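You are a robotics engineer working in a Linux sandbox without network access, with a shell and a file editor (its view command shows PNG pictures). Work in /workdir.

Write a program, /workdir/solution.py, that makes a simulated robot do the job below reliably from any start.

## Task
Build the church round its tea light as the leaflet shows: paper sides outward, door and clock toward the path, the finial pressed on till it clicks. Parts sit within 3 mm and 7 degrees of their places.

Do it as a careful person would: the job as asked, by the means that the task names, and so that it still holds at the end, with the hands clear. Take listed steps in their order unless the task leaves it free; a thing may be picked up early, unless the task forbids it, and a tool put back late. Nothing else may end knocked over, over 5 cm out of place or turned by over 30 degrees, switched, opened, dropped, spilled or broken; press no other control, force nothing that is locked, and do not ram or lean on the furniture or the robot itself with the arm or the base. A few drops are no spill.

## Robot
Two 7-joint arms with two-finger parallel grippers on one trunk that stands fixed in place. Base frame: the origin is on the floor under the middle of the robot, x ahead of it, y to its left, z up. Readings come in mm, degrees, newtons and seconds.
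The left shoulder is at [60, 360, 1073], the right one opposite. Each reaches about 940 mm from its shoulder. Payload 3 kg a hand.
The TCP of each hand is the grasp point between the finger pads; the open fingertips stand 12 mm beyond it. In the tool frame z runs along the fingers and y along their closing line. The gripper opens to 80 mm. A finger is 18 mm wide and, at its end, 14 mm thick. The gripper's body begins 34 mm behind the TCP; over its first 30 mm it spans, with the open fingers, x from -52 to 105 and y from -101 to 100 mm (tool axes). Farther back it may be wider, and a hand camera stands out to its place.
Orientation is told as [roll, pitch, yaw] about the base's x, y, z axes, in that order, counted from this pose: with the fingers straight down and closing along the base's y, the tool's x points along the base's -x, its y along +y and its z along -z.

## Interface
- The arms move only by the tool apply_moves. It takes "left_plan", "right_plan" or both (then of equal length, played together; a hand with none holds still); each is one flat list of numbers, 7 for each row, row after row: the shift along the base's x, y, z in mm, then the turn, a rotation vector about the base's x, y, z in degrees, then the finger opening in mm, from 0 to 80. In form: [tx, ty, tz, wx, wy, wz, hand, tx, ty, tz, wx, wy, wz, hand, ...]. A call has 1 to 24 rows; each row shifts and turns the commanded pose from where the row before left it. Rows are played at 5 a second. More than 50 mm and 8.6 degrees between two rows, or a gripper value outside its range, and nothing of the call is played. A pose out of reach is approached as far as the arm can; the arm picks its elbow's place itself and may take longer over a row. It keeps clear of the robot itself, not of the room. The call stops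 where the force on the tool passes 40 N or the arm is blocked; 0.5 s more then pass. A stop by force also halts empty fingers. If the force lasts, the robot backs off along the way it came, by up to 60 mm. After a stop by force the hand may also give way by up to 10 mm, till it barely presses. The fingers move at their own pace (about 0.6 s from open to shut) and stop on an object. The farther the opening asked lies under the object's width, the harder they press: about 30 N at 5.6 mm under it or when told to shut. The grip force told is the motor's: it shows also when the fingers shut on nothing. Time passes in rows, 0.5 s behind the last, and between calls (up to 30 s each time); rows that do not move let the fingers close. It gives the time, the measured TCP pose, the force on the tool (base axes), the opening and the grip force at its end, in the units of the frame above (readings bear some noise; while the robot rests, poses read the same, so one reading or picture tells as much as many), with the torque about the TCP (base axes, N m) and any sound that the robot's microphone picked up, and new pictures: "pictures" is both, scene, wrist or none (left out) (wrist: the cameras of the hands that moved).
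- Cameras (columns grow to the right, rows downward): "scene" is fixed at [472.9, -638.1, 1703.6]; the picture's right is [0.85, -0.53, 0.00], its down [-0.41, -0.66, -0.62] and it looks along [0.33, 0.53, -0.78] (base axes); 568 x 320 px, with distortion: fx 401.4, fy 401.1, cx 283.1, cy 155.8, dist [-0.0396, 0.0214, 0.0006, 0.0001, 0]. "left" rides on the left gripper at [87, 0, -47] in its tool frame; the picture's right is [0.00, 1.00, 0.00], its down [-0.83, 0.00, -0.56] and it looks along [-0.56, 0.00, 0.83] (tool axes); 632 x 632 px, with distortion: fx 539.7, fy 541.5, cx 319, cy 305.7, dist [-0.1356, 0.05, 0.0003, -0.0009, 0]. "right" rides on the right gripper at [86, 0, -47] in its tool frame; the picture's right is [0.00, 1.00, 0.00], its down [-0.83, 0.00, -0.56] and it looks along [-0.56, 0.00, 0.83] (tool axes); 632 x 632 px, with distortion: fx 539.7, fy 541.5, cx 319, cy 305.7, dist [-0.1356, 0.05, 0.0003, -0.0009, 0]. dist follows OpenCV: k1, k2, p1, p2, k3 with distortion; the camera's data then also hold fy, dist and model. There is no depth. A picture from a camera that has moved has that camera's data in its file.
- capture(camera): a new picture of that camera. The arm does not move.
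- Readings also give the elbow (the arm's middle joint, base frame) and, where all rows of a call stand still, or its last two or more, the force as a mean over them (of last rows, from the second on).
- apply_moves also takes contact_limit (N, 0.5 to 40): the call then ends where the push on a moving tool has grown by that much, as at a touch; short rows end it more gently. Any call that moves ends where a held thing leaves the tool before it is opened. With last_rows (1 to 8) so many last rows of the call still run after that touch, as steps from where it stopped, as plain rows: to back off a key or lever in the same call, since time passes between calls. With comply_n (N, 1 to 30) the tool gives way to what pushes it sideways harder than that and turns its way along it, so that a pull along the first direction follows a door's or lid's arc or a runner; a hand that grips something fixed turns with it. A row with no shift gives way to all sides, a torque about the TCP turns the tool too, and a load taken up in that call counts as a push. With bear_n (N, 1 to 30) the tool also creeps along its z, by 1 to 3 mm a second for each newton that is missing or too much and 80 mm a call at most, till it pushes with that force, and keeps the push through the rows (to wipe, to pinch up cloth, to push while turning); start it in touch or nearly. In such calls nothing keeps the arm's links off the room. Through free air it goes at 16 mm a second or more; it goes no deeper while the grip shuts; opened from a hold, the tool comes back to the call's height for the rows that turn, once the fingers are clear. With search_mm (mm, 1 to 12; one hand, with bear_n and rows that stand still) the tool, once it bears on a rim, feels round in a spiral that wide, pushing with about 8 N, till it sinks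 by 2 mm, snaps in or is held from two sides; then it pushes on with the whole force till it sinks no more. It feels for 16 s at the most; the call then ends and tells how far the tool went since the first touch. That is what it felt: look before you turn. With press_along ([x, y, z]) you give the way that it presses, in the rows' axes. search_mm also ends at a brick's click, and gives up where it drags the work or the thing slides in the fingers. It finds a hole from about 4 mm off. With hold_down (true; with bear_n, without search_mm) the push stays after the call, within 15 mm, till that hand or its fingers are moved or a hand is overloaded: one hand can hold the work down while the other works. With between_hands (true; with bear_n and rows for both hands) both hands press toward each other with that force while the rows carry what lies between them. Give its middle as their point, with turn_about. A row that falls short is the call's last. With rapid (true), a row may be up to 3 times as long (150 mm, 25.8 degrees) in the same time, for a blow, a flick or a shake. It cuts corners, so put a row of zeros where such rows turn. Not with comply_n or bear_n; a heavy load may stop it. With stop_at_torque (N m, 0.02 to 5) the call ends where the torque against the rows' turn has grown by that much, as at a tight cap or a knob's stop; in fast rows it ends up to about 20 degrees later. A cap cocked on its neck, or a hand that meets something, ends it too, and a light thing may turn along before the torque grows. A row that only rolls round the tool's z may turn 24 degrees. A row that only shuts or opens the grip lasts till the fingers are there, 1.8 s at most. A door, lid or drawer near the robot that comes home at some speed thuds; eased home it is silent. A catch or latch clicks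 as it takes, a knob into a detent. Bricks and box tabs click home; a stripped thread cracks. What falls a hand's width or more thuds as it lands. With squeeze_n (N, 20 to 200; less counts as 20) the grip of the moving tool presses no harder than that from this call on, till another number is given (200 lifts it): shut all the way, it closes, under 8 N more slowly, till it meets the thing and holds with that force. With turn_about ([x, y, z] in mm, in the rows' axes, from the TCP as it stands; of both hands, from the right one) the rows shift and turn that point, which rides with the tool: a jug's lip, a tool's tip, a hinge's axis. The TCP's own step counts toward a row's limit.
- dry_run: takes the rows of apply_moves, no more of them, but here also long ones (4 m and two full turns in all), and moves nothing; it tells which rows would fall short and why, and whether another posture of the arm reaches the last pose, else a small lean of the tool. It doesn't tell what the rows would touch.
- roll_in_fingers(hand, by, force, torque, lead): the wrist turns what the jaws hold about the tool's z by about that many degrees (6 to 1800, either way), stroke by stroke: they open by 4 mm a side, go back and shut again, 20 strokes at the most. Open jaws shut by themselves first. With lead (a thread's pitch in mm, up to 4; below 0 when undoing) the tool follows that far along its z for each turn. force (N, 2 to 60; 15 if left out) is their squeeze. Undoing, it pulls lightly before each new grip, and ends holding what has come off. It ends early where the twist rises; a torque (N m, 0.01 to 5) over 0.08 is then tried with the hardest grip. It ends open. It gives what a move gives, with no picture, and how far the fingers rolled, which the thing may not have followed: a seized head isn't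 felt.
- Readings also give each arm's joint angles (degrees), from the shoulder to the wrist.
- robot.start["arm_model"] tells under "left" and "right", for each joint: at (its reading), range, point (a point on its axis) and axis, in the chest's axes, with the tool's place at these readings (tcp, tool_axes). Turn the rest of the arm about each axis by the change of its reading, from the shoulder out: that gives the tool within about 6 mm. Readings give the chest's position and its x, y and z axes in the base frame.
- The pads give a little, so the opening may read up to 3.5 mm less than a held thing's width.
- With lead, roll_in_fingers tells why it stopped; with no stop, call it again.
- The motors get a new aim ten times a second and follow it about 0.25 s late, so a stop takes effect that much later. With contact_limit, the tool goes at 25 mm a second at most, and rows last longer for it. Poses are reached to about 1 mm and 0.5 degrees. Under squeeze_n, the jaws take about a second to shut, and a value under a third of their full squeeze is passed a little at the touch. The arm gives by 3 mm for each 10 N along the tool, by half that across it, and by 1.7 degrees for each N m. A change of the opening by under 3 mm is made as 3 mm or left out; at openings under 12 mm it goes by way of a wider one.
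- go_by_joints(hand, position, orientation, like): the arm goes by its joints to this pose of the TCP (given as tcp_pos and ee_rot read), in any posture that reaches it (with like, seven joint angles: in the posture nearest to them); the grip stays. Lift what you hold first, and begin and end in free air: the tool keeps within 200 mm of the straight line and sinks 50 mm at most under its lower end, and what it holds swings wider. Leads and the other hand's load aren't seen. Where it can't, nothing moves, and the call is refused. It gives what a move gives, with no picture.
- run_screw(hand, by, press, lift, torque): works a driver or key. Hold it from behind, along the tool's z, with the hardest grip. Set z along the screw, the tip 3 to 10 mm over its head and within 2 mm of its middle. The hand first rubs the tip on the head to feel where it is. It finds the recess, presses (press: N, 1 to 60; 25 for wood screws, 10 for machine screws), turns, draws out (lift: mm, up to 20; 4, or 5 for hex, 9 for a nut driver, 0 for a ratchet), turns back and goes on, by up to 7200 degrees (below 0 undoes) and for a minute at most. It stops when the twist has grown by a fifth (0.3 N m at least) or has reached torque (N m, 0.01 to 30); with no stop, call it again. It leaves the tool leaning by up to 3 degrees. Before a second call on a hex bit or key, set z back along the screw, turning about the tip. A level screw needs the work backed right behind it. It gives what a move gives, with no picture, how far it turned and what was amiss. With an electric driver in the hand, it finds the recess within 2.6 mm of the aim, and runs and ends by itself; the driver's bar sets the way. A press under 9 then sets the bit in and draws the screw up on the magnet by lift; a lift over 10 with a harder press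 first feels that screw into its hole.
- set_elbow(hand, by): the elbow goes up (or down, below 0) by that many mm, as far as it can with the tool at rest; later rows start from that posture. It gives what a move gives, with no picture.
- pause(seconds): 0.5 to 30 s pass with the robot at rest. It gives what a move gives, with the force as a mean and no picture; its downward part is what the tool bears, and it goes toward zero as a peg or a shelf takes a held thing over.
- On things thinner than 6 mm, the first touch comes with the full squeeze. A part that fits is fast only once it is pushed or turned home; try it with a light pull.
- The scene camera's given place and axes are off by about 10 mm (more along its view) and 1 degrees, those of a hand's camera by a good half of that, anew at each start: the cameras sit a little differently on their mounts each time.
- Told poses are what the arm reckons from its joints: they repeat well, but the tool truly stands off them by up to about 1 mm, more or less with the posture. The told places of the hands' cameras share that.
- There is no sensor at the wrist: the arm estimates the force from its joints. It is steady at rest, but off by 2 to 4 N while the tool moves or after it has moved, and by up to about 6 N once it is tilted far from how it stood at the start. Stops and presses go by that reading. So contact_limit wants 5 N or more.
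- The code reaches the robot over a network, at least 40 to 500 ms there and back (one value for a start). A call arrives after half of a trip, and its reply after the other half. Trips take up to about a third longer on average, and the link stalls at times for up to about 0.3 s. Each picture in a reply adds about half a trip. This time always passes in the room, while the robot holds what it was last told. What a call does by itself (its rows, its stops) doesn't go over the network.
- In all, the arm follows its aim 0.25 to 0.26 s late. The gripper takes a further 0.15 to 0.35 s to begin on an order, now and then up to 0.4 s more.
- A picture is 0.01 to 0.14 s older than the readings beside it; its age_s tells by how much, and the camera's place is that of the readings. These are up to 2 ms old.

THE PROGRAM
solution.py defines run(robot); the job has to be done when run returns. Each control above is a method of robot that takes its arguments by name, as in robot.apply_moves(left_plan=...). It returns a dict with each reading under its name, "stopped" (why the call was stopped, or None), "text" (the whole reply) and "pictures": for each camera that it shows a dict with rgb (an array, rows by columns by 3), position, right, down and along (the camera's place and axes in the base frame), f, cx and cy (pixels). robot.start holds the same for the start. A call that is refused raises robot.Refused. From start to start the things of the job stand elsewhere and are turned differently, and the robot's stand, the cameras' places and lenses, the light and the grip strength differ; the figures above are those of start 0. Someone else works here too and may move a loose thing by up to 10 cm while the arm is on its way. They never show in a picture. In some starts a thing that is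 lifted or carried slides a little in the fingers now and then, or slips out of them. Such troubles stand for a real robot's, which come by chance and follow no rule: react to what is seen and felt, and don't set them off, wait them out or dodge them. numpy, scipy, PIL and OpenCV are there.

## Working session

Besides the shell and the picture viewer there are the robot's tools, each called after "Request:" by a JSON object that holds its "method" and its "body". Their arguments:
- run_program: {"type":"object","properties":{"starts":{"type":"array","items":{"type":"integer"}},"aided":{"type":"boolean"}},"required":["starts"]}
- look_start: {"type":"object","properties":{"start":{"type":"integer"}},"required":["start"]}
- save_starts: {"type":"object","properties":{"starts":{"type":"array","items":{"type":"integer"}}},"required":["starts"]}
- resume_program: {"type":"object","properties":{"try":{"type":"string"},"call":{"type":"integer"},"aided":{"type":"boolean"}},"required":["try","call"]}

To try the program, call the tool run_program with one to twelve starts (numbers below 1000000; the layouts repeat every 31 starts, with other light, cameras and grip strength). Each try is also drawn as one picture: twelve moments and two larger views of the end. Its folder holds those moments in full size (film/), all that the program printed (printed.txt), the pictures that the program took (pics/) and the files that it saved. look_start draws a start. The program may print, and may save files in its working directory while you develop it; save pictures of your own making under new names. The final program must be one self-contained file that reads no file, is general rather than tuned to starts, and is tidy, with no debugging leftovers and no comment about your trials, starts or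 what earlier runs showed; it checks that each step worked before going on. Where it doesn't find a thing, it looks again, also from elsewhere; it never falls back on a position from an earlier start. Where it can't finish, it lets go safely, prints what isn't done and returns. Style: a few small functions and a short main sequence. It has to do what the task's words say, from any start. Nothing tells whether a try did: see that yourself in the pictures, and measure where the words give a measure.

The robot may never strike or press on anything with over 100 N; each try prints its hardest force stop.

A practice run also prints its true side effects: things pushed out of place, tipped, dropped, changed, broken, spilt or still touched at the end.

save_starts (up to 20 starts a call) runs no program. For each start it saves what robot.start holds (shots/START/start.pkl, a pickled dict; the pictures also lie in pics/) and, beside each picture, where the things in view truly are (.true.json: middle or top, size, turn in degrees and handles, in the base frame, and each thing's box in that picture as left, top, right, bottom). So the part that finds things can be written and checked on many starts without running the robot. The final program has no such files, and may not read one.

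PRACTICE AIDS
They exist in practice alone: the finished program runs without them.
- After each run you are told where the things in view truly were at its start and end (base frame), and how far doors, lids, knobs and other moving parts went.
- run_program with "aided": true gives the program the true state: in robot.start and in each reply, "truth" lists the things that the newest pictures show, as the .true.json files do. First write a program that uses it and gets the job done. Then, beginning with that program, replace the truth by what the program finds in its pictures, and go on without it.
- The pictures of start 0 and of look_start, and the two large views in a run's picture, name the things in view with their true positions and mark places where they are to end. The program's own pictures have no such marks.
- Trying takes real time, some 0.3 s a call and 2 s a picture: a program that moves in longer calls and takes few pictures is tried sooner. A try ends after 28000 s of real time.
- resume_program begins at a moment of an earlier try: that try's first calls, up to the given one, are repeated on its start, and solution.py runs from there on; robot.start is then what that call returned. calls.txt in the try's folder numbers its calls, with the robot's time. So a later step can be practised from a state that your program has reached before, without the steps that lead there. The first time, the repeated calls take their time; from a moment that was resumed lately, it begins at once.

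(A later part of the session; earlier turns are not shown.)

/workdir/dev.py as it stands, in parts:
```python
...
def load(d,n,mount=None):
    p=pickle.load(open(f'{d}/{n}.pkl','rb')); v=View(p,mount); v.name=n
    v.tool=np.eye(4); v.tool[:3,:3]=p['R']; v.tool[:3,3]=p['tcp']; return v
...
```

```bash
cd /workdir && cat src/p7_bench.py src/p8_carry.py src/p9_main.py; cat build.py x_log.py lg.sh
```

```text
# ---------------------------------------------------------------- the things on the table

Grip = collections.namedtuple("Grip", "pose width cost")
UPRIGHT = [np.eye(4)]


def grips(width, height, tilts, yaws=(0,), out=0.0, y=0.0, cost=0.0):
    """Tool poses on a part. The wrist leans away from the camera for a positive tilt, and out shifts it that way."""
    return [Grip(pose((0, y, 0), yaw=yaw) @ pose((np.copysign(out, tilt), 0, height), pitch=tilt) @ DOWN,
                 width, cost + (tilt / 60) ** 2) for yaw in yaws for tilt in tilts]


class Thing:
    """Something on the table. Its pose T is None while it is unknown or in a hand; on is what it rides on.
    A part goes depth deep into its seat, a pose on the base, which is measured on the part named anchor."""

    def __init__(self, name, shape, turns=1, grips=(), seat=None, depth=8, anchor="base", rests=UPRIGHT):
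        self.name, self.shape, self.grips, self.rests = name, shape, grips, rests
        self.seat, self.depth, self.anchor = seat, depth, anchor
        self.turns = np.array([pose(yaw=360 * i / turns) for i in range(turns)])
        self.flat = shape in (WALL, BLUE_GABLE, DOOR_GABLE)
        self.T, self.on, self.last, self.done = None, None, None, False


def kit():
    """The parts in the leaflet's order."""
    two, four, tilts = (0, 180), (0, 90, 180, 270), (0, -15, 15, -30, 30, 45)
    wall = (grips(6, 57, (0, -15, 15), two) + grips(6, 61, (-30, 30), two, 27.5) + grips(6, 60, (-40, 40), two, 24)
            + grips(6, 60, (50,), two, 21))
    gable = grips(6, 98, tilts[:5], two) + grips(6, 92, (-45, -38, 38, 45, 52, 60), two, 10)
    tree = grips(36, 48, (-35, 35), out=3) + grips(36, 44, (-40, 40, -45, 45, 50))
    return [
        Thing("tea light", TEA_LIGHT, 24, grips(38, 21.5, (0,)) + grips(38, 23, tilts[1:]), pose((0, 0, 13))),
        Thing("first window wall", WALL, 1, wall, pose((48, 0, 20), yaw=90), 62),
        Thing("second window wall", WALL, 1, wall, pose((-48, 0, 20), yaw=-90), 62),
        Thing("blue window gable", BLUE_GABLE, 1, gable, pose((0, 52, 20), yaw=180), 62),
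        Thing("red door gable", DOOR_GABLE, 1, gable, pose((0, -52, 20)), 62),
        Thing("roof", ROOF, 1, grips(34, 75, tilts, (90, 270), y=STUB), pose((0, 0, 85)), 12),
        Thing("clock block", CLOCK, 1, grips(34, 19, tilts + (60,), four), pose((0, STUB, 168)), anchor="roof"),
        Thing("belfry", BELFRY, 4, grips(34, 38, tilts + (60,)), pose((0, STUB, 198)), anchor="clock block"),
        Thing("spire", SPIRE, 4, grips(34, 17, (-30, 30, 35, 40, 45), out=9), pose((0, STUB, 238)), anchor="belfry"),
        Thing("finial", FINIAL, 24, grips(19, 18, (-90, -75, -60, -45, -20, 20, 45), out=6.5), pose((0, STUB, 293)),
              anchor="spire", rests=[pose((0, 0, 9), pitch=94) @ pose((0, 0, -15))] + UPRIGHT),
        Thing("first tree", TREE, 24, tree, pose((98, -30, 13))),
        Thing("second tree", TREE, 24, tree, pose((-98, -30, 13)))]


class Bench:
    """The arms, and all that is known of the table. Until the parts are found, all of it counts as clutter."""

    def __init__(self, robot):
        self.arms = [Arm(robot, "right"), Arm(robot, "left")]
        self.parts, self.base, self.holder = kit(), Thing("base", BASE), Thing("wall holder", HOLDER)
        self.things = [self.base, self.holder] + self.parts
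        self.table, self.clutter, self.lookouts, self.places = 1000.0, 125, {}, []

    def named(self, name):
        return next(thing for thing in self.things if thing.name == name)

    def standing(self, *but):
        return [(thing.shape, thing.T) for thing in self.things if thing.T is not None and thing not in but]

    def riders(self, thing):
        return [rider for rider in self.things if rider.on is thing and rider.T is not None]

    def whole(self, thing):
        """A thing's shape with all that rides on it. At first the holder is taken to be full."""
        if thing is self.holder and thing.T is None:
            return HOLDER.bearing([(WALL, pose((0, y, 6))) for y in SLOTS])
        return thing.shape.bearing([(rider.shape, inv(thing.T) @ rider.T) for rider in self.riders(thing)])

    def room(self, *but):
        return Room(self.table + self.clutter, self.standing(*but))

    def shift(self, thing, T):
        """Note a thing's new pose; what rides on it goes along."""
        for rider in self.riders(thing):
            rider.T = T @ inv(thing.T) @ rider.T
        thing.T, thing.last = T, T[:3, 3].copy()


# ---------------------------------------------------------------- moving about and looking

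LOOKOUT = pose((560, 0, 1300), pitch=8) @ DOWN
EYE = np.array([[87.0, 0, -47]])


def swing_over(arm, room, posture):
    """Go up till the hand is clear, swing over, and come down into the posture."""
    above = clearing(arm, room, arm.joints)[0][2, 3] - arm.chain.forward(arm.joints[None])[0][0, 2, 3]
    if above > 1:
        arm.go(raised(arm.tool, above))
    over = clearing(arm, room, posture)[1]
    if not any(all(arm.swing(step) for step in route(arm, room, over, skip)) for skip in range(0, 24, 3)):
        raise Trouble(f"the {arm.name} arm found no way")
    goal = arm.chain.forward(posture[None])[0][0]
    if gap(arm.tool, goal)[0] > 4:
        arm.go(goal)


def park(bench, arm):
    if not arm.parked:
        swing_over(arm, bench.room(), arm.chain.solve((pose((330, arm.side * 520, 1300)) @ DOWN)[None])[0][0])
        arm.parked = True


def travel(bench, arm, posture):
    """Bring one arm into a posture, with the other one out of its way."""
    park(bench, bench.arms[arm is bench.arms[0]])
    arm.parked = False
    swing_over(arm, bench.room(), posture)


def look_along(bench, bearing):
    """The picture from high up along a bearing, in degrees from straight ahead."""
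    if bearing not in bench.lookouts:
        arm = bench.arms[bearing > 0]
        travel(bench, arm, arm.chain.solve((pose(yaw=bearing) @ LOOKOUT)[None])[0][0])
        bench.lookouts[bearing] = arm.look()
    return bench.lookouts[bearing]


def sights(point, distance):
    """Tool poses from which the hand's camera looks at a point."""
    back = pose((0.56 * distance - 87, 0, 47 - 0.83 * distance))
    return np.array([pose(point, 0, tilt, yaw) @ DOWN @ back for tilt in (0, -25, 25) for yaw in range(0, 360, 20)])


def look_at(bench, point, distance, side=UP):
    """A picture of a point, as nearly from the given side as an arm can take it."""
    tools, room, options = sights(point, distance), bench.room(), []
    askew = 1 - unit(spread(tools, EYE)[:, 0] - point) @ unit(side)
    for arm in [arm for arm in bench.arms if arm.load] or [arm for arm in bench.arms if arm.calibrated]:
        cost, postures = rate(arm, room, tools, 80, 0)
        cost += 6 * askew + arm.parked + np.where(room.blocks(arm, postures, 12), np.inf, 0)
        options.append((cost.min(), arm, postures[cost.argmin()]))
    cost, arm, posture = min(options, key=first)
    if cost == np.inf:
        return []
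    travel(bench, arm, posture)
    return [arm.look()]


# ---------------------------------------------------------------- the survey


def find_base(bench):
    for bearing in (-8, -28, -48, -68, 8, 28, 48, 68):
        view = look_along(bench, bearing)
        middle = view.ground([view.centre], 900)[0]
        for level in (0, 30, -30, 60, -60):
            for merit, T in find([view], BASE, UPRIGHT, 1, middle + level * UP, 300, [], 1, rise=15):
                note("base", "base", [view], BASE, T, [], share=merit)
                if merit > 0.6 and view.inside(view.project(T[None, :3, 3]), 130)[0]:
                    bench.base.T, bench.table = T, T[2, 3]
                    return
    raise Trouble("the church's base is nowhere to be seen")


def find_leaflets(bench, views):
    """Note the boards that stand behind the work, leaning away from the robot."""
    centre = bench.base.T[:3, 3]
    bench.things = [thing for thing in bench.things if thing.shape is not LEAFLET]
    for merit, T in find(views, LEAFLET, UPRIGHT, 1, centre, 700, bench.standing(), 5, 1):
        away = unit(T[:2, 3] - centre[:2]) + unit(T[:2, 3])
        if merit > 0.4 and T[:2, 1] @ unit(away) > 0.7:
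            bench.things.append(Thing("leaflet", LEAFLET))
            bench.things[-1].T = T
            note("leaflet", "leaflet", [], LEAFLET, T, [], share=merit, at=T[:2, 3], yaw=heading(T))


def calibrate(bench, arm):
    """Measure how the hand's camera sits on its mount, from pictures of the base from several sides."""
    base, tools = bench.base, sights(bench.base.T[:3, 3] + 40 * UP, 280)
    cost, postures = rate(arm, bench.room(), tools, 80, 0)
    if (cost < 2).sum() < 6:
        return
    chosen = [cost.argmin()]
    for _ in range(3):
        apart = np.min([np.linalg.norm((tools - tools[i])[:, :3, :3] * [1, 0, 3], axis=(1, 2)) for i in chosen], 0)
        chosen.append(np.where(cost < 2, apart - 0.3 * cost, -9).argmax())
    views, seen, pivot = [], [], pose(BASE.middle)
    for i in sorted(chosen, key=lambda i: postures[i, 6]):
        travel(bench, arm, postures[i])
        views.append(arm.look())
        starts = search(views[-1:], BASE, [base.T], pivot, grid((25, 25, 20, 0, 0, 3), (2.5, 2.5, 4, 1, 1, 1.5)), 3)
        T, share = max((fit(views[-1:], BASE, T, pivot, (3, 3, 3, 1, 1, 1), (), (8, 6, 4, 3, 2, 2)) for T in starts),
                       key=lambda pair: pair[1])
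        note("cal", arm.name, views[-1:], BASE, T, [], share=share)
        seen.append(inv(views[-1].camera) @ T)

    def misses(x):
        B = base.T @ twist(np.r_[x[6:9], 0, 0, x[9]])
        rows = [untwist(inv(B) @ view.told @ twist(x[:6]) @ S) * [1, 1, 1, 3, 3, 3] for view, S in zip(views, seen)]
        return np.concatenate(rows + [x[:6] / 30, [x[8] * any(other.calibrated for other in bench.arms)]])

    result = least_squares(misses, np.zeros(10))
    print("mount", arm.name, result.x.round(1), abs(result.fun[:-7]).max().round(2))
    if abs(result.fun[:-7]).max() < 2.5:
        arm.mount[:], arm.calibrated = twist(result.x[:6]), True
        bench.shift(base, base.T @ twist(np.r_[result.x[6:9], 0, 0, result.x[9]]))
        bench.table = base.T[2, 3]


def identify(bench, thing, poses, views):
    """Among poses of a painted part, the one at which its painting shows, or the only one not ruled out."""
    for attempt in range(5):
        scores = [painted(views, thing.shape, T, bench.standing(thing)) for T in poses]
        open_ = [T for T, score in zip(poses, scores) if not 0 <= score < 0.15]
        note("identify", thing.name, [], None, None, [], scores=scores)
        if max(scores) > 0.5 or len(open_) < 2:
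            return open_[0] if len(open_) == 1 else poses[np.argmax(scores)]
        T = sorted(open_, key=lambda T: -T[:2, 1] @ T[:2, 3])[attempt // 2 % len(open_)]
        point = carry(T, thing.shape.marks[-1].middle)
        views = views + look_at(bench, point, 240 + 60 * (attempt % 2), UP / 2 - T[:3, 1])
    raise Trouble(f"the front of the {thing.name} is not to be seen")


def empty_slots(bench, thing):
    slots = [bench.holder.T @ pose((0, y, 6), yaw=yaw) for y in SLOTS for yaw in (0, 180)]
    return [slot for slot in slots if all(gap(T, slot)[0] > 16 for shape, T in bench.standing(thing, bench.holder))]


def seek(bench, thing, views, centre, radius, least):
    """Find a thing in pictures with a least merit, near a point or, for a wall, in the holder."""
    others = bench.standing(thing, *bench.riders(thing))
    if thing.flat:
        slot = identify(bench, thing, empty_slots(bench, thing), views)
        near = best_views(views, carry(slot, thing.shape.middle), others)
        merit, T = locate(near, thing.shape, [slot], others, (4, 0, 0, 0, 0, 0), (2, 0.3, 0.3, 0.01, 0.01, 0.3))
        along = (inv(slot) @ T)[0, 3]
        found = [(merit, slot @ pose((along if abs(along) > 2 else 0, 0, 0)))]
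    else:
        turns = 4 if thing.shape is CLOCK else len(thing.turns)
        found = find(views, bench.whole(thing), thing.rests, turns, np.r_[centre[:2], bench.table], radius, others, 9)
    note("seek", thing.name, [], None, None, [], share=found[0][0] if found else 0, rest=[m for m, _ in found[1:2]])
    merit, T = found[0] if found else (0, None)
    if merit < (0.45 if thing.flat or thing is bench.holder else least):
        thing.last = T[:3, 3] if merit > 0.45 else thing.last
        return False
    if thing.shape is CLOCK:
        T = identify(bench, thing, [T @ pose(yaw=yaw) for yaw in (0, 90, 180, 270)], views)
    bench.shift(thing, T)
    thing.on = bench.holder if thing.flat else None
    return True


def hunt(bench, thing):
    """Look for a thing where it was last, then all round the base."""
    round_base = [(330, 0), (-330, 0), (250, 170), (-250, 170), (450, 100), (-450, 100), (250, -70), (-250, -70)]
    points = [carry(bench.base.T, (x, y, 0)) for x, y in round_base]
    if thing.flat or thing.last is not None:
        last = np.r_[(bench.holder if thing.flat else thing).last[:2], bench.table]
        points = [last] * 2 + sorted(points, key=lambda point: np.linalg.norm(point - last))[:0 if thing.flat else 8]
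    for i, point in enumerate(points):
        views = look_at(bench, point, 390, UP - (i % 2) * unit(point * [1, 1, 0]))
        if views and (not thing.flat or seek(bench, bench.holder, views, point, 150, 0.5)):
            if seek(bench, thing, views, point, 260, 0.55):
                return
    raise Trouble(f"the {thing.name} is nowhere to be seen")


def survey(bench):
    """Find the base, measure both cameras on it, and find all the rest."""
    for arm in bench.arms:
        arm.go(raised(arm.tool, LOOKOUT[2, 3] - arm.tool[2, 3]), 30)
    find_base(bench)
    bearing = np.degrees(np.arctan2(bench.base.T[1, 3], bench.base.T[0, 3]))
    views = [look_along(bench, side * b) for side in (-1, 1) for b in range(8, 90, 20) if abs(side * b - bearing) < 38]
    find_leaflets(bench, views)
    for arm in bench.arms[::-1]:
        calibrate(bench, arm)
    if not any(arm.calibrated for arm in bench.arms):
        raise Trouble("no camera could be measured")
    find_leaflets(bench, views)
    order = [HOLDER, WALL, DOOR_GABLE, BLUE_GABLE, ROOF, SPIRE, BELFRY, TEA_LIGHT, FINIAL, CLOCK, TREE]
    for thing in sorted([bench.holder] + bench.parts, key=lambda thing: order.index(thing.shape)):
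        if not seek(bench, thing, views, bench.base.T[:3, 3], 540, 0.65):
            hunt(bench, thing)
    bench.clutter, bench.places = 0, [part.T[:3, 3] for part in bench.parts]
# ---------------------------------------------------------------- carrying

Carry = collections.namedtuple("Carry", "cost arm hold width pick_posture put_posture start end seated")
PICK_RISE = 65


def spare_room(thing):
    """How far each open finger keeps from a part."""
    return 5 if thing.flat else 8


def best_carry(bench, room, thing, start, end, seated):
    """The easiest way to take a part from one pose to another in one grip."""
    best = Carry(np.inf, *[None] * 8)
    for arm in (arm for arm in bench.arms if arm.calibrated):
        picks, pick_tools, pick_postures = grasp_options(arm, room, thing, start, spare_room(thing), PICK_RISE)
        if picks.min() < best.cost:
            puts, put_tools, put_postures = grasp_options(arm, room, thing, end, 3.5, rise_over(thing, seated))
            cost = picks + puts + [grip.cost for grip in thing.grips]
            i = cost.argmin()
            hold = inv(thing.grips[i].pose)
            best = min(best, Carry(cost[i], arm, hold, thing.grips[i].width, pick_postures[i], put_postures[i],
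                                   pick_tools[i] @ hold, put_tools[i] @ hold, seated), key=first)
    return best


def depth_of(thing, seated):
    return thing.depth if seated else 12 * thing.flat


def rise_over(thing, seated):
    return depth_of(thing, seated) + 15


def stands(bench, room, thing):
    """Free places where a part can be stood: for a wall in the holder, else where the kit lay."""
    if thing.flat:
        return empty_slots(bench, thing)
    places = [(a + b) / 2 for a in bench.places for b in bench.places if np.linalg.norm(a - b) < 200]
    places = {tuple(np.rint(place[:2] / 35)): np.r_[place[:2], bench.table] for place in places}.values()
    yaws = [0] if len(thing.turns) > 4 else range(0, 360 // len(thing.turns), 45)
    poses = np.array([pose(place, yaw=yaw) for place in places for yaw in yaws])
    return list(poses[~room.hits(spread(raised(poses, 11), skins(thing.shape.solids, 8)), 14)])


def plan_carry(bench, thing):
    """A carry to the part's seat or, where no one grip serves both ends, to a stand on the way."""
    room, seat = bench.room(thing), bench.base.T @ thing.seat
    best = best_carry(bench, room, thing, thing.T, seat, True)
    if best.cost < np.inf:
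        return best
    least, options = np.inf, sorted(stands(bench, room, thing), key=lambda T: gap(T, thing.T)[0] + gap(T, seat)[0])
    for tried, stand in enumerate(options):
        onward = best_carry(bench, room, thing, stand, seat, True).cost
        if onward < least:
            carry_ = best_carry(bench, room, thing, thing.T, stand, False)
            least, best = min((least, best), (carry_.cost + onward, carry_), key=first)
        if least < 2 + tried / 2:
            break
    if best.cost == np.inf:
        raise Trouble("it is out of reach")
    return best


def refit(bench, thing, views, span):
    """Measure a thing anew by its edges, within span of where it was; False if it is not there."""
    shape, pivot, others = thing.shape, level_pivot(thing.shape, thing.T), bench.standing(thing)
    if thing is bench.holder:
        shape, others = bench.whole(thing), bench.standing(thing, *bench.riders(thing))
    turn = 0 if len(thing.turns) > 4 and lean(thing.T) < 20 else min(2 * span, 40 * span / np.ptp(shape.corners))
    starts = search(views, shape, [thing.T], pivot, grid((span, span, 0, 0, 0, turn), (1, 1, 1, 1, 1, 2)), 2, others)
    T, share = max((fit(views, shape, T, pivot, (3, 3, 0.3, 0.01, 0.01, 3), others) for T in [thing.T] + starts),
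                   key=lambda pair: pair[1])
    paint = likeness(views, shape, T, others)[0]
    note("refit", thing.name, views, shape, T, others, share=share, paint=paint, step=gap(thing.T, T))
    if share < 0.3:
        return False
    bench.shift(thing, T)
    return True


def seated_hold(tool, T, hold):
    """How a part that stood at T sits in the fingers once they have squared it between them."""
    return twist(untwist(inv(tool) @ T @ inv(hold)) * [1, 0, 1, 0, 1, 0]) @ hold


def pick(bench, thing, plan):
    arm, turn = plan.arm, inv(thing.T) @ plan.start
    if thing.shape is TREE:
        foot = thing.T[:3, 3]
        if not refit(bench, thing, look_at(bench, foot + 25 * UP, 210, UP - unit(foot * [1, 1, 0])), 6):
            raise Lost(thing, "it is not where it was")
    arm.set_grip(plan.width + 2 * spare_room(thing))
    travel(bench, arm, plan.pick_posture)
    view, before = arm.look(), thing.T
    keep("pick", arm, thing, bench)
    if not refit(bench, thing.on or thing, [view], 10):
        raise Lost(thing, "it is not where it was")
    if thing.shape is TREE:
        thing.T = before
    tool = thing.T @ turn @ inv(plan.hold)
    arm.go(raised(tool, 45))
    for height in (6, 0):
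        if not arm.move(raised(tool, height), 5, contact_limit=8):
            raise Lost(thing, "the fingers met something")
    arm.set_grip(0)
    print("  grip", arm.opening, untwist(inv(tool) @ arm.tool).round(1))
    if not -4 < arm.opening - plan.width < 2:
        raise Lost(thing, "the fingers did not close on it")
    arm.load, arm.hold = thing, seated_hold(arm.tool, thing.T @ turn, plan.hold)
    thing.T, thing.on = None, None
    held(arm, "gripped", None, bench)
    arm.go(raised(tool, PICK_RISE), 10)


def lower(arm, tool, depth, sway=None):
    """Bring the load down, depth deep into its place, swaying at the mouth; gives how far short it came to rest."""
    for height in (9, 5, 3):
        arm.go(raised(tool, depth + height), 5)
    if sway is not None:
        heights = np.linspace(3, -3.5, 49)[1:]
        swings = np.sin(np.arange(1, 49) * np.pi / 4) * np.clip(heights / 2 + 1.75, 0, 1)
        arm.trace([pose(sway * swing) @ raised(tool, depth + h) for h, swing in zip(heights, swings)], contact_limit=10)
    arm.move(raised(tool, -2), 3, contact_limit=6)
    for _ in range(3):
        short = arm.tool[2, 3] - tool[2, 3]
        print("  down", (arm.tool[:3, 3] - tool[:3, 3]).round(1), arm.force[2], bool(arm.reply["stopped"]))
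        if short < 2 or (sway is not None and short > depth - 6):
            break
        arm.move(raised(arm.tool, -short - 2), 2, contact_limit=8)
    return arm.tool[2, 3] - tool[2, 3]


def press(arm, tool):
    """Push down by small steps till there is a click, the push is hard, or the tool is well past its pose."""
    clicks = arm.clicks
    while arm.clicks == clicks and abs(arm.force[2]) < 30 and arm.tool[2, 3] > tool[2, 3] - 4:
        arm.move(raised(arm.tool, -1.5), 1)
        print("  press", (arm.tool[2, 3] - tool[2, 3]).round(1), arm.force[2], arm.reply.get("heard"))
    arm.move(raised(arm.tool, abs(arm.force[2]) / 6), 2)
    return arm.clicks > clicks


def put(bench, thing, plan):
    arm = plan.arm
    anchor = bench.named(thing.anchor) if plan.seated else bench.holder if thing.flat else None
    travel(bench, arm, plan.put_posture)
    end, depth = plan.end, depth_of(thing, plan.seated)
    for attempt in range(4):
        view = arm.look()
        held(arm, "hover", view, bench)
        if anchor:
            end = inv(anchor.T) @ end
            if not refit(bench, anchor, [view], 4):
                raise Trouble("the church is not where it was")
            end = anchor.T @ end
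        tool = end @ inv(arm.hold)
        if lower(arm, tool, depth, (2.5 + attempt) * end[:3, 0] if thing.flat else None) < (9 if thing.shape is FINIAL else 3):
            break
        arm.go(raised(arm.tool, tool[2, 3] + depth + 15 - arm.tool[2, 3]), 5)
    else:
        raise Trouble("it does not go in")
    if thing.shape is FINIAL and plan.seated:
        press(arm, tool)
    bench.shift(thing, end)
    thing.on, thing.done, arm.load = bench.base if plan.seated else anchor, plan.seated, None
    arm.set_grip(arm.opening + 9)
    arm.go(raised(arm.tool, 45), 10)
    view = arm.look()
    keep("placed", arm, thing, bench)
    others = bench.standing(thing)
    T, share = fit([view], thing.shape, end, level_pivot(thing.shape, end), (2, 2, 2, 0.5, 0.5, 2), others)
    note("placed", thing.name, [view], thing.shape, T, others, share=share, step=gap(end, T))
# ---------------------------------------------------------------- the job


def recover(bench):
    """After a mishap, bring the empty hands up, open."""
    for arm in bench.arms:
        if arm.load and arm.opening < 1.5:
            arm.load.last, arm.load = arm.tool[:3, 3].copy(), None
        if arm.load:
            raise Trouble("cannot go on")
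        if not arm.parked:
            arm.set_grip(max(arm.grip, arm.opening + 10))
            arm.move(raised(arm.tool, 60), 10)


def install(bench, thing):
    """Bring a part to its seat, trying again after a mishap."""
    for _ in range(6):
        try:
            if thing.T is None:
                hunt(bench, thing)
            plan = plan_carry(bench, thing)
            print(thing.name, plan.arm.name[0], round(plan.cost, 1), "tilt", round(180 - lean(plan.hold)), "" if plan.seated else "VIA")
            pick(bench, thing, plan)
            put(bench, thing, plan)
            if thing.done:
                return
        except Trouble as trouble:
            print(f"TROUBLE {thing.name}: {trouble}")
            recover(bench)
    raise Trouble(f"the {thing.name} would not go in")


def run(robot):
    bench = Bench(robot)
    try:
        survey(bench)
        for part in bench.parts:
            install(bench, part)
    except Trouble as trouble:
        print(f"Not done: {', '.join(part.name for part in bench.parts if not part.done)} ({trouble}).")
    for arm in bench.arms:
        if not arm.load:
            park(bench, arm)
import sys,glob
parts=sorted(glob.glob('/workdir/src/p*.py'))
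lim=sys.argv[2] if len(sys.argv)>2 else '9'
txt='\n\n'.join(open(f).read().rstrip('\n')+'\n' for f in parts if f.split('/')[-1][1]<=lim)
if len(sys.argv)>1 and sys.argv[1]!='-': txt+='\n\n'+open(sys.argv[1]).read()
open('/workdir/solution.py','w').write(txt)
compile(txt,'solution.py','exec');print(len(txt.split('\n')),'lines')
import sys,pickle,time,traceback
sys.stdout=open('log.txt','w',buffering=1)
np.set_printoptions(precision=2,suppress=True,linewidth=200)
NOTES=[];KEPT=[];LASTT={};HELD=[None]
def keep(when,arm,thing,bench):
    KEPT.append(dict(when=when,name=thing.name,pic=arm.reply['pictures'][arm.name],tool=arm.tool,hold=arm.hold,mount=arm.mount.copy(),opening=arm.opening,truth=arm.reply.get('truth'),
        things=[(t.name,None if t.T is None else t.T.copy()) for t in bench.things]))
class Logged:
    def __init__(s,r): s.r=r;s.start=r.start;s.Refused=r.Refused;s.f=open('moves.txt','w',buffering=1);s.n=0;s.seen={}
    def __getattr__(s,k):
        def call(**a):
            r=getattr(s.r,k)(**a);s.n+=1;h=a.get('hand') or a.get('camera') or ('left' if 'left_plan' in a else 'right')
            print(s.n,k[:5],h,r.get('t'),r.get(h+'_tcp_pos'),r.get(h+'_joint angles'),np.round(a.get('like',[]),0),r.get(h+'_opening'),r.get(h+'_contact_force'),r.get('heard',''),(r['stopped'] or '')[:90],file=s.f)
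            if r.get('heard') not in(None,'snap'): print('  HEARD',r['heard'],'call',s.n)
            if r.get('pictures') and r.get('truth'): print('   truth',[(t['name'],t['centre'],t['yaw'],t['tilt']) for t in r['truth'] if 'size' in t and 'tilt' in t],file=s.f)
            if r.get('pictures') and r.get('truth'):
                tcp=np.array(r[h+'_tcp_pos']) if h!='scene' else np.zeros(3)
                for t in r['truth']:
                    if 'size' not in t or 'centre' not in t or t['name'] in('window wall','snowy tree'): continue
                    c=np.array(t['centre']);o=s.seen.get(t['name']);inhand=np.linalg.norm(c-tcp)<70 and r[h+'_grip_force']>8
                    if o is not None and not inhand and np.linalg.norm(o-c)>7: print('  MOVED',t['name'],o,c,'tilt',t.get('tilt'),'call',s.n)
                    s.seen[t['name']]=None if inhand else c
            return r
        return call
def held(arm,when,view,bench):
    view=view or arm.look();keep(when,arm,arm.load,bench);T=arm.tool@arm.hold;sh=arm.load.shape;m=carry(T,sh.middle)
    c=[t for t in arm.reply.get('truth',[]) if 'size' in t and abs(t['size'][2]-np.ptp(sh.corners[:,2]))<1.5]
    if c:
        t=min(c,key=lambda t:np.linalg.norm(t['centre']-m))
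        if abs(t['centre']-m).max()>2.2 or abs(t['tilt']-lean(T))>1.6: print('    SLID',when,len(NOTES),np.round(t['centre']-m,1),'tilt',t['tilt'],round(lean(T)),'t',round(arm.reply['t']))
    note('hold',arm.load.name,[view],sh,T,[])
def note(kind,name,views,shape,T,others,**k):
    if k and (kind in('refit','placed') or k.get('share',1)<.6 and kind!='base'): print('  ',len(NOTES),kind[:5],*[np.round(b,2) for a,b in k.items()],name if kind=='seek' else '')
    for v in views:
        px=v.edges(shape,T,others)[1]
        im=cv2.resize(np.ascontiguousarray(v.rgb[:,:,::-1]),None,fx=1.5,fy=1.5,interpolation=cv2.INTER_CUBIC)
        for p in px: cv2.circle(im,tuple(np.round(((p+.5)*1.5-.5)*16).astype(int)),14,(255,0,255),-1,cv2.LINE_AA,4)
        cv2.imwrite(f'n{len(NOTES):03d}_{kind}_{name.replace(" ","_")}.jpg',im[::-1,::-1]);NOTES.append(0)
plain_run=run
def run(robot):
    t0=time.process_time()
    try: plain_run(Logged(robot))
    except Exception: print('CRASH',traceback.format_exc()[-700:])
    print('cpu',round(time.process_time()-t0))
    pickle.dump(KEPT,open('kept.pkl','wb'))
for d in "$@"; do echo "== $d"; sed 's/  */ /g; s/\[ /[/g; s/ \]/]/g' runs/$d/log.txt | awk '/^ press/{n++; if(n>6) next} !/^ press/{n=0} {print}' | grep -v "^mount\|MOVED leaf\|leafl" | sed 's/ grip \([0-9.]*\) .*/ g\1/; s/ refit / r/; s/ window//; s/ False//; s/ True/!/' | cut -c1-160 | awk '/^ /{printf "%s|",$0;next}{printf "\n%s|",$0}'; echo; done
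```

```bash
cd /workdir && cat h3.py kp.py nv.py dev.py; ls; ls runs | tail -40; cat data.py d5.py
```

```text
from dev import *
def marks(opening,x=9,a=9,b=14.3,c=14.3,z0=-6.5,z1=10.5):
    return Shape([Solid([(i,s*(opening/2+y),z) for i in(x-.02,x) for y,z in((a,z0),(a,z1),(b,z1),(c,z0))],'white') for s in(-1,1)],step=1)
if __name__=='__main__':
  dims=eval('dict('+' '.join(sys.argv[1:])+')');R=[];ims=[];res=[]
  for f in sorted(glob.glob('runs/018_*/kept.pkl')):
    cams={}
    for k in pickle.load(open(f,'rb')):
        if k['when'] not in('pick','placed') or k['opening']>56: continue
        v=View(k['pic'],k['mount']);sh=marks(k['opening'],**dims);piv=pose((9,0,3))
        st=search([v],sh,[k['tool']],piv,grid((3,3,3,0,0,0),.5),1.5,(),2)
        T,share=max((fit([v],sh,T,piv,(3,3,3,.2,.2,.2),(),(4,3,2,2)) for T in st),key=lambda p:p[1])
        d=untwist(inv(k['tool']@piv)@T@piv);cams.setdefault(k['mount'].tobytes(),[]).append([k['opening'],share,*d])
        i,px,n=v.edges(sh,T);o,s=v.steps(px,n,3);sg=np.sign(sh.points[i,1]);res+=[(*abs(sh.along[j,1:]),abs(sh.points[j,1])-k['opening']/2,sh.points[j,2],oo[0]*(np.sign(nn[0])*g if abs(nn[0])>.7 else np.sign(nn[1]))) for j,oo,nn,g in zip(i,o,n,sg)]
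        if len(ims)<4 and np.random.rand()<.05: ims.append(draw(v,[(sh,T)],2.4)[:330])
    for c in cams.values():
        c=np.array(c);lo=c[c[:,0]<30];hi=c[c[:,0]>=30];R.append(np.median(c[:,2:],0))
        print(f[9:16],len(c),'share %.2f'%c[:,1].mean(),np.median(c[:,2:5],0),'sd',c[:,2:5].std(0),'wide-narrow',(np.median(hi[:,2:5],0)-np.median(lo[:,2:5],0)) if len(lo) and len(hi) else '')
  print('mean',np.mean(R,0),'sd',np.std(R,0));res=np.array(res)
  for n,m in dict(inner_top=(res[:,1]>.9)&(res[:,2]<11)&(res[:,3]<2),inner_tip=(res[:,1]>.9)&(res[:,2]<11)&(res[:,3]>2),outer_top=(res[:,1]>.9)&(res[:,2]>11)&(res[:,3]<2),outer_tip=(res[:,1]>.9)&(res[:,2]>11)&(res[:,3]>2),tip=(res[:,0]>.9)&(res[:,3]>0),top=(res[:,0]>.9)&(res[:,3]<0)).items(): print(n,np.percentile(res[m,4],[25,50,75]),end='; ')
  cv2.imwrite('my/a.png',np.vstack(ims))
import pickle,sys,numpy as np
np.set_printoptions(precision=2,suppress=True,linewidth=200)
K=pickle.load(open(f'runs/{sys.argv[1]}/kept.pkl','rb'))
for i,k in enumerate(K):
    if len(sys.argv)>2 and sys.argv[2] not in k['name']: continue
    print(i,k['when'],k['name'],k['tool'][:3,3])
    if k['hold'] is not None: print('   held est',(k['tool']@k['hold'])[:3,3])
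    for n,T in k['things']:
        if T is not None and n in('base',k['name'],'wall holder'): print('   est',n,T[:3,3],np.degrees(np.arctan2(T[1,0],T[0,0])).round(2))
    for t in k['truth'] or []:
        if 'size' in t and any(w in t['name'] for w in sys.argv[3:]): print('   true',t['name'],t['centre'],t.get('yaw'),t.get('tilt'))
import sys,glob,cv2,numpy as np
d=sys.argv[1];size=int(sys.argv[2]);ims=[]
for n in sys.argv[3:]:
    f=sorted(glob.glob(f'runs/{d}/n{int(n):02d}_*')+glob.glob(f'runs/{d}/n{int(n):03d}_*'))[0];im=cv2.resize(cv2.imread(f),(size,size),interpolation=cv2.INTER_AREA)
    cv2.putText(im,f.split('/')[-1][:-4],(5,size-8),0,.6,(0,255,255),2);ims.append(im)
c=2 if len(ims) in(2,4) else min(3,len(ims))
while len(ims)%c: ims.append(ims[0]*0)
cv2.imwrite('my/a.png',np.vstack([np.hstack(ims[i:i+c]) for i in range(0,len(ims),c)]))
import pickle,glob,json,sys
import numpy as np, cv2
for f in sorted(glob.glob('/workdir/src/p[1-4]_*.py')): exec(open(f).read(),globals())
np.set_printoptions(precision=2,suppress=True,linewidth=160)
def load(d,n,mount=None):
    p=pickle.load(open(f'{d}/{n}.pkl','rb')); v=View(p,mount); v.name=n
    v.tool=np.eye(4); v.tool[:3,:3]=p['R']; v.tool[:3,3]=p['tcp']; return v
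def draw(v,items,zoom=1,crop=None,half=None,dots=True):
    im=cv2.resize(np.ascontiguousarray(v.rgb[:,:,::-1]),None,fx=zoom,fy=zoom,interpolation=cv2.INTER_CUBIC)
    for sh,T in items:
        _,px,_=v.edges(sh,T,[o for o in items if o[0] is not sh or o[1] is not T])
        for p in px:
            if dots: cv2.circle(im,tuple(np.round(((p+.5)*zoom-.5)*16).astype(int)),12 if zoom>1.5 else 8,(255,0,255),-1,cv2.LINE_AA,4)
    if crop is not None:
        c=v.project(np.array([crop],float))[0]*zoom
        im=cv2.getRectSubPix(im,(2*half,2*half),(round(c[0])+.5,round(c[1])+.5))
    return np.ascontiguousarray(im[::-1,::-1])
def sheet(ims,out,cols=3):
    ims=list(ims)
    while len(ims)%cols: ims.append(ims[0]*0)
    cv2.imwrite(out,np.vstack([np.hstack(ims[i:i+cols]) for i in range(0,len(ims),cols)]))
def tri(obs):
    A=np.zeros((3,3));b=np.zeros(3)
    for v,px in obs:
        d=unit(v.rays([px])[0]);M=np.eye(3)-np.outer(d,d);A+=M;b+=M@v.camera[:3,3]
    X=np.linalg.solve(A,b); return X,[np.linalg.norm(v.project(X[None])[0]-px).round(1) for v,px in obs]
def fitdims(views,make,dims,free,T,slack,reaches=(8,6,4,3,2,2,2),pervw=False,others=()):
    """joint fit of the pose (one per view if pervw) and the dimensions"""
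    from scipy.spatial import cKDTree
    dims=dict(dims);Ts=[T.copy() for v in views] if not isinstance(T,list) else [t.copy() for t in T]
    nv=len(views) if pervw else 1
    for reach in reaches:
        sh=make(**dims); var=[make(**{**dims,k:dims[k]+.03}) for k in free]
        disp=[]
        for s2 in var:
            f=lambda s:np.c_[s.points,.5*abs(s.along),.3*(s.left+s.right)]
            j=cKDTree(f(s2)).query(f(sh))[1]; d=s2.points[j]-sh.points
            d-=sh.along*(d*sh.along).sum(1)[:,None]; d[np.linalg.norm(d,axis=1)>.2]=0; disp.append(d)
        J=[];r=[];w=[]
        for i,v in enumerate(views):
            idx,px,n=v.edges(sh,Ts[i],others); s,m,ww=match_edges(v,sh,Ts[i],reach,others)
            if len(m)==0: continue
            A=np.zeros((len(m),6*nv+len(free))); k=i if pervw else 0; A[:,6*k:6*k+6]=s
            for j,d in enumerate(disp): A[:,6*nv+j]=((v.project(carry(Ts[i],sh.points[idx]+d[idx]))-px)*n).sum(1)/.03
            J.append(A);r.append(m);w.append(ww)
        J=np.vstack(J);r=np.concatenate(r);w=np.concatenate(w);rw=w
        st=np.r_[np.tile(1/np.square(np.array(slack,float)),nv),np.full(len(free),.3)]
        for _ in range(4):
            H=(J.T*rw)@J+np.diag(st);x=np.linalg.solve(H,(J.T*rw)@r);rw=w/(1+((r-J@x)/(.3*reach))**2)
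        for i in range(len(views)): k=i if pervw else 0; Ts[i]=Ts[i]@twist(x[6*k:6*k+6])
        for j,k in enumerate(free): dims[k]+=x[6*nv+j]
    sd=np.sqrt(np.diag(np.linalg.inv(H)))[6*nv:]*.5
    e=r-J@x
    print(' '.join(f'{k}={dims[k]:.2f}({s:.2f})' for k,s in zip(free,sd)),'| rms',np.sqrt((rw*e*e).sum()/rw.sum()).round(2),'share',np.mean((w>.03)&(abs(e)<1)).round(2))
    return dims,(Ts if pervw else Ts[0])
bak
build.py
c1.py
c2.py
d1.py
d2.py
d3.py
d4.py
d5.py
d6.py
d7.py
data.py
dev.py
f1.py
full.py
h1.py
h2.py
h3.py
h4.py
h5.py
kin0.py
kp.py
lg.sh
lib0.py
mont.py
my
nv.py
old_job.py
pics
runs
shots
solution.py
src
start0
sv.py
t1.py
t2.py
t3.py
t4.py
t5.py
t6.py
t7.py
t8.py
tab.py
x_aid.py
x_dith.py
x_log.py
x_noise.py
x_survey.py
x_sv2.py
x_tree.py
010_start2
011_start2
011_start3
012_start2
012_start3
013_start0
014_start31
014_start32
014_start33
014_start34
014_start35
014_start36
014_start37
014_start38
014_start39
014_start40
014_start41
014_start42
015_start46
015_start48
015_start50
015_start52
015_start81
016_start62
016_start63
017_start62
017_start64
017_start65
018_start62
018_start64
018_start65
018_start66
018_start67
018_start68
018_start69
018_start70
018_start71
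018_start72
019_start64
020_start64
from full import *
for _f in sorted(glob.glob("/workdir/src/p*.py")): exec(open(_f).read())
def tpose(t):
    if t['name']=='finial': return pose(t['centre'][:2]+[919],pitch=t['tilt'],yaw=t['yaw'])@pose((0,0,-15))
    T=pose(t['centre'][:2]+[t['foot_top_z'][0]],yaw=t['yaw'])
    return T@pose((0,-96,0)) if t['name']=='leaflet' else T
def sets():
    return sorted(glob.glob('/workdir/runs/01[45]_start*/survey.pkl'),key=lambda f:int(f.split('start')[1].split('/')[0]))
def views_of(d,cal=True):
    vs=[]
    for p in d['survey']:
        v=View(p,d['mounts'][p['hand']].copy() if cal else np.eye(4));v.hand=p['hand'];v.kind=p['kind']
        v.blinds=[(hand_shape(round(p['opening']),False),inv(v.told)@p['tool'])];vs.append(v)
    return vs
exec(open('/workdir/data.py').read())
import time
LOG=[]
def note(kind,name,views,shape,T,others,**k): LOG.append(f'{kind[:4]} {name.split()[0][:5]} '+' '.join(f'{np.round(b,2)}' for a,b in k.items()))
def look_at(*a): LOG.append('LOOK');return []
NAME={'battery tea light':'tea light','church roof':'roof','snowy tree':'tree','church base':'base'}
for f in sets():
    s=int(f.split('start')[1].split('/')[0]);LOG.clear()
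    if len(sys.argv)>1 and str(s) not in sys.argv: continue
    d=pickle.load(open(f,'rb'));r=R();r.start=pickle.load(open(f'/workdir/shots/{s%31}/start.pkl','rb'));b=Bench(r);t0=time.time()
    raw={v.kind*(1 if v.hand=='left' else -1):v for v in views_of(d,False) if v.kind!='cal'};b.lookouts=raw
    find_base(b);e=untwist(inv(d['base'])@b.base.T);b.base.T=d['base'];b.table=d['base'][2,3]
    bearing=np.degrees(np.arctan2(b.base.T[1,3],b.base.T[0,3]));vs=views_of(d)
    views=[v for v in vs if v.kind!='cal' and abs(v.kind*(1 if v.hand=='left' else -1)-bearing)<38];close=[v for v in vs if v.kind=='cal']
    find_leaflets(b,views);out=f'{s} base{e[:3].round()} L{len(b.things)-14}'
    for thing in sorted([b.holder] + b.parts, key=lambda thing: [HOLDER, WALL, DOOR_GABLE, BLUE_GABLE, ROOF, SPIRE, BELFRY, TEA_LIGHT, FINIAL, CLOCK, TREE].index(thing.shape)):
        try: ok=seek(b,thing,views,b.base.T[:3,3],540,.65)
        except Trouble as e: ok=False
        m=[l for l in LOG if l.startswith('seek')][-1].split(' ',2)[2].replace('[','/').replace(']','').replace(' ','')
        tr=[t for t in d['truth'] if thing.name.endswith(NAME.get(t['name'],t['name']))]
        if not ok: out+=f' {thing.name}:{"LOOK" if "LOOK" in LOG[-2:] else "MISS"}{m}';continue
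        t=min(tr,key=lambda t:np.linalg.norm(carry(thing.T,thing.shape.middle)-t['centre']));e=np.linalg.norm((carry(thing.T,thing.shape.middle)-t['centre'])[:2])
        w=360/(2 if thing is b.holder else len(thing.turns));y=(heading(thing.T)-t['yaw']+w/2)%w-w/2 if w>20 else (0 if lean(thing.T)<20 else (np.degrees(np.arctan2(thing.T[1,2],thing.T[0,2]))-t['yaw']+180)%360-180)
        out+=f' {thing.name.split()[0][:3]}{m}'+(f'(ERR {e:.0f},{y:.0f})' if e>4 or abs(y)>4 else '')
    print(out,f'{time.time()-t0:.0f}s',flush=True)
    if '-v' in sys.argv: print(*[l for l in LOG if not l.startswith('seek')],sep='\n')
```

```bash
cd /workdir && ls runs/018_*/ | head -30; sh lg.sh $(cd runs; ls -d 018_*64* 018_*67*)
```

```text
runs/018_start62/:
calls.txt
film
film.png
kept.pkl
log.txt
moves.txt
n000_base_base.jpg
n001_cal_left.jpg
n002_cal_left.jpg
n003_cal_left.jpg
n004_cal_left.jpg
n005_cal_right.jpg
n006_cal_right.jpg
n007_cal_right.jpg
n008_cal_right.jpg
n009_refit_tea_light.jpg
n010_hold_tea_light.jpg
n011_hold_tea_light.jpg
n012_refit_base.jpg
n013_placed_tea_light.jpg
n014_refit_wall_holder.jpg
n015_hold_first_window_wall.jpg
n016_hold_first_window_wall.jpg
n017_refit_base.jpg
n018_placed_first_window_wall.jpg
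n019_refit_wall_holder.jpg
n020_hold_second_window_wall.jpg
n021_hold_second_window_wall.jpg
n022_refit_base.jpg
== 018_start64

tea light r 0.0 tilt 0 | 9 r0.92 0.83 [0.7 0.28] | g36.6| 12 r0.97 0.04 [0.45 0.] | down [0. 0.5 0.3] 5.2| 13 place 0.8 [1.22 0.34] |
first wall l 1.9 tilt 30 | 14 r0.9 0.62 [1.18 0.11] | g5.6| 17 r0.95 0.76 [1.1 0.11] | down [0.3 -0.3 59.] -0.1!| 19 r0.95 0.78 [0.42 0.05] | down [-0.2 -0.5 0.5] 3.6| 20 place 0.95 [0.46 0.31] |
second wall l 1.9 tilt 30 | 21 r0.94 0.93 [0.49 0.03] | g5.6| 24 r0.92 0.68 [0.22 0.] | down [0.4 -0.4 -0.1] 3.0| 25 place 0.93 [0.25 0.31] |
blue gable l 0.4 tilt 0 | 26 r0.98 0.84 [0.6 0.02] | g5.6| 29 r0.88 0.77 [0.55 0.01] | down [0.1 -0.7 0.1] 1.6!| 30 place 0.94 [0.41 0.27] |
red door gable l 0.0 tilt 0 | 31 r0.93 0.93 [0.43 0.04] | g5.6| 34 r0.84 0.83 [0.13 0.01] | down [-0.2 0.2 0.] 1.3| 35 place 0.92 [0.25 0.26] |
roof r 0.0 tilt 0 | 36 r0.94 0.89 [0.63 0.05] | g33.7| 39 r0.93 0.5 [0.58 0.12] | down [0.3 -0.3 -0.5] 2.7| 40 place 0.89 [0.43 0.09] |
clock block l 0.0 tilt 0 | 41 r0.94 0.82 [1.04 0.08] | g33.8| 44 r0.96 0.24 [0.61 0.17] | down [0.3 -0.2 -0.8] 2.7| 45 place 0.83 [0.67 0.23] |
belfry r 0.0 tilt 0 | 46 r0.8 0.73 [0.6 0.22] | g33.3| 49 r0.92 0.74 [1.1 0.08] | down [0.2 0. 0.] 2.8!| 50 place 0.84 [0.59 0.89] |
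spire r 0.5 tilt 30 | 51 r0.96 0.81 [0.44 0.08] | g33.7| 54 r0.97 0.81 [0.33 0.56] | down [-0.1 -0.4 -0.2] 3.4| 55 place 0.9 [0.66 0.25] |
finial r 3.0 tilt 90 | 56 r0.91 0.68 [0.39 0.26] | g17.5| 59 r0.88 0.0 [0.72 0.03] | down [-0.7 -0. 2.1] 6.3!| down [-0.6 -0.2 1.7] 12.8| press 1.9 8.8 None| press 1.9 8.5 None| press 1.9 8.4 None| press 1.9 8.5 None| press 1.9 8.4 None| press 1.9 8.6 None| 60 place 0.19 [0.26 0.06] |
first tree l 0.5 tilt 35 | 61 r0.52 0.54 [3.2 0.11] | 62 r0.52 0.76 [2.81 0.35] | g34.9| 65 r0.76 0.0 [1.38 0.1] | down [-0.1 0.6 0.1] 2.1| 66 place 0.43 [0.96 0.23] |
second tree l 0.7 tilt 35 | 67 r0.53 0.73 [0.4 0.27] | 68 r0.5 0.58 [1.27 0.79] | g34.9| 71 r0.96 0.14 [0.66 0.02] | down [-0.2 0.5 0.6] -1.8!| 72 place 0.34 [0.32 0.19] |
cpu 91|
== 018_start67

tea light r 0.0 tilt 0 | 9 r0.89 0.59 [0.35 0.53] | g36.5| 12 r0.97 0.07 [0.32 0.02] | down [-0.1 0.5 0.4] 3.1| 13 place 0.4 [1.32 0.55] |
first wall l 2.7 tilt 30 | 14 r0.94 0.84 [0.73 0.01] | g5.4| 17 r0.91 0.8 [0.86 0.02] | down [0. -0.3 0.1] 3.3| 18 place 0.97 [4.52 0.12] |
second wall l 1.9 tilt 30 | 19 r0.98 0.9 [0.47 0.08] | g5.5| 22 r0.91 0.75 [0.35 0.03] | down [-0.3 0.5 0.3] 2.5| 23 place 0.85 [0.46 0.09] |
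blue gable l 0.7 tilt 30 | 24 r0.92 0.92 [0.26 0.07] | g5.5| refused [26. 38. -5. 48. -24. 108. -67.] [26. 33. -3. 60. 3. 88. 20.] it found no way there; nothing moved| refused [26. 38. -5. 48. -24. 108. -67.] [26. 34. -4. 54. 2. 92. 22.] it found no way there; nothing moved| 27 r0.88 0.66 [0.43 0.1] | down [0.1 -0. 0.] 0.7| 28 place 0.93 [1.87 0.43] |
red door gable l 0.0 tilt 0 | 29 r0.96 0.96 [0.43 0.15] | g5.5| 32 r0.73 0.74 [0.63 0.07] | down [0.2 0.5 -0.3] -1.1| 33 place 0.91 [0.93 0.38] |
roof r 0.0 tilt 0 | 34 r0.87 0.88 [1.44 0.11] | g33.7| 37 r1.0 0.0 [1.06 0.] | down [0.4 0.2 0.3] 2.8| 38 place 0.85 [0.66 0.44] |
clock block r 0.0 tilt 0 | 39 r1.0 0.83 [0.41 0.36] | g33.6| 42 r0.92 0.5 [0.75 0.01] | down [0.4 0.5 -0.1] 1.8| 43 place 0.88 [0.77 0.41] |
belfry r 0.0 tilt 0 | 44 r0.9 0.6 [1.22 0.25] | g33.0| 47 r0.85 0.84 [1.24 0.22] | down [0.3 0.4 5.7] -1.2!| down [0.1 0.6 0.1] 1.2| 48 place 0.89 [0.43 0.52] |
spire r 0.9 tilt 30 | 49 r0.9 0.83 [1.15 0.42] | g33.6| 52 r0.94 0.81 [0.57 0.04] | down [-0.2 0.2 -0.2] 2.9| 53 place 0.94 [0.53 0.19] |
finial r 2.8 tilt 75 | 54 r0.86 0.73 [1.3 3.15] | g17.2| 57 r0.7 0.0 [0.13 0.09] | down [-1.1 0.1 1.2] -0.8!| press 1.0 2.8 None| press 0.9 4.6 None| press 0.9 4.7 None| press 0.9 4.8 None| press 0.8 6.9 None| press 0.8 6.9 None| 58 place 0.25 [0.24 0.32] |
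first tree l 1.9 tilt 35 | 59 r0.5 0.61 [0.35 0.19] | 60 r0.46 0.26 [4.75 0.23] | g34.0| 63 r0.8 -0.0 [0.82 0.13] | down [0.4 -0.2 0.] 4.4| 64 place 0.44 [1.16 0.29] |
second tree l 0.6 tilt 35 | 65 r0.56 0.66 [0.3 0.23] | 66 r0.4 0.46 [0.75 0.32] | g33.9| 69 r0.95 0.15 [0.79 0.] | down [0.7 0.4 0.3] 1.2!| 70 place 0.38 [0.76 0.18] |
cpu 82|
```

```bash
cd /workdir && cat h1.py | head -60; python3 - <<'E'
import pickle
K=pickle.load(open('runs/018_start64/kept.pkl','rb'))
for t in K[5]['truth']: print({k:v for k,v in t.items() if k!='box'})
print([ (k['when'],k['name'][:5]) for k in K][:9])
E
```

```text
from dev import *
SH={'wall':WALL,'blue':BLUE_GABLE,'red':DOOR_GABLE}
ims=[]
for d in sys.argv[1:]:
  for k in pickle.load(open(f'runs/{d}/kept.pkl','rb')):
    sh=[s for n,s in SH.items() if n in k['name']]
    if not sh or k['when'] not in('hover',): continue
    sh=sh[-1];v=View(k['pic'],k['mount']);v.blinds=[(hand_shape(round(k['opening']),False),inv(v.told)@k['tool'])]
    T=k['tool']@k['hold'];piv=inv(k['hold'])
    F,share=fit([v],sh,T,piv,(3,1,3,1,3,1),(),(8,6,4,3,2,2,2))
    m=carry(F,sh.middle);t=min([t for t in k['truth'] if 'size' in t],key=lambda t:np.linalg.norm(t['centre']-m))
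    print(d,k['name'][:9],round(180-lean(k['hold'])),'share %.2f'%share,'fit-est',untwist(inv(T)@F),'true-est',T[:3,:3].T@(t['centre']-carry(T,sh.middle)))
    ims.append(draw(v,[(sh,F)],2)[:,432:832])
sheet([cv2.resize(i,None,fx=.75,fy=.75,interpolation=cv2.INTER_AREA) for i in ims[:6]],'my/a.png',6)
{'name': 'church base', 'centre': [652.0, -32.0, 951.0], 'size': [240.0, 150.0, 82.0], 'yaw': -90.0, 'tilt': 0, 'foot_top_z': [910.0, 992.0]}
{'name': 'battery tea light', 'centre': [652.0, -31.0, 941.0], 'size': [38.0, 38.0, 36.0], 'yaw': -7.0, 'tilt': 0, 'foot_top_z': [923.0, 959.0]}
{'name': 'window wall', 'centre': [593.0, 177.0, 949.0], 'size': [96.0, 6.0, 66.0], 'yaw': -93.0, 'tilt': 0, 'foot_top_z': [916.0, 982.0]}
{'name': 'window wall', 'centre': [635.0, 175.0, 949.0], 'size': [96.0, 6.0, 66.0], 'yaw': -93.0, 'tilt': 0, 'foot_top_z': [916.0, 982.0]}
{'name': 'red door gable', 'centre': [677.0, 173.0, 975.0], 'size': [88.0, 6.0, 118.0], 'yaw': -93.0, 'tilt': 0, 'foot_top_z': [916.0, 1034.0]}
{'name': 'blue window gable', 'centre': [719.0, 171.0, 975.0], 'size': [88.0, 6.0, 118.0], 'yaw': -93.0, 'tilt': 0, 'foot_top_z': [916.0, 1034.0]}
{'name': 'church roof', 'centre': [748.0, -209.0, 955.0], 'size': [120.0, 132.0, 91.0], 'yaw': -71.0, 'tilt': 0, 'foot_top_z': [910.0, 1001.0]}
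{'name': 'clock block', 'centre': [559.0, -210.0, 929.0], 'size': [34.0, 34.0, 38.0], 'yaw': -61.0, 'tilt': 0, 'foot_top_z': [910.0, 948.0]}
{'name': 'belfry', 'centre': [575.0, -285.0, 934.0], 'size': [34.0, 34.0, 48.0], 'yaw': 117.0, 'tilt': 0, 'foot_top_z': [910.0, 958.0]}
{'name': 'spire', 'centre': [660.0, -320.0, 941.0], 'size': [34.0, 34.0, 63.0], 'yaw': 104.0, 'tilt': 0, 'foot_top_z': [910.0, 973.0]}
{'name': 'snowy tree', 'centre': [796.0, 113.0, 957.0], 'size': [36.0, 36.0, 95.0], 'yaw': -48.0, 'tilt': 0, 'foot_top_z': [910.0, 1005.0]}
{'name': 'snowy tree', 'centre': [755.0, 278.0, 957.0], 'size': [36.0, 36.0, 95.0], 'yaw': -147.0, 'tilt': 0, 'foot_top_z': [910.0, 1005.0]}
{'name': 'finial', 'centre': [816.0, -359.0, 919.0], 'size': [19.0, 19.0, 30.0], 'yaw': -12.0, 'tilt': 94, 'foot_top_z': [909.0, 930.0]}
{'name': 'wall holder', 'centre': [656.0, 174.0, 919.0], 'size': [116.0, 165.0, 18.0], 'yaw': -93.0, 'tilt': 0, 'foot_top_z': [910.0, 928.0]}
{'name': 'house ornament', 'centre': [552.0, 354.0, 919.0], 'size': [50.0, 75.0, 18.0], 'yaw': -40.0, 'tilt': 0, 'foot_top_z': [910.0, 928.0]}
{'name': 'red mailer right inner wall', 'centre': [533.0, 474.0, 911.0], 'handles': [[551.0, 456.0, 911.0]], 'moves': 'turns', 'axis': [-0.71, -0.71, 0.0], 'pivot': [509.0, 498.0, 911.0], 'now': 0.0, 'shut_open': [90.0, 0.0]}
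[('pick', 'tea l'), ('gripped', 'tea l'), ('hover', 'tea l'), ('placed', 'tea l'), ('pick', 'first'), ('gripped', 'first'), ('hover', 'first'), ('hover', 'first'), ('placed', 'first')]
```

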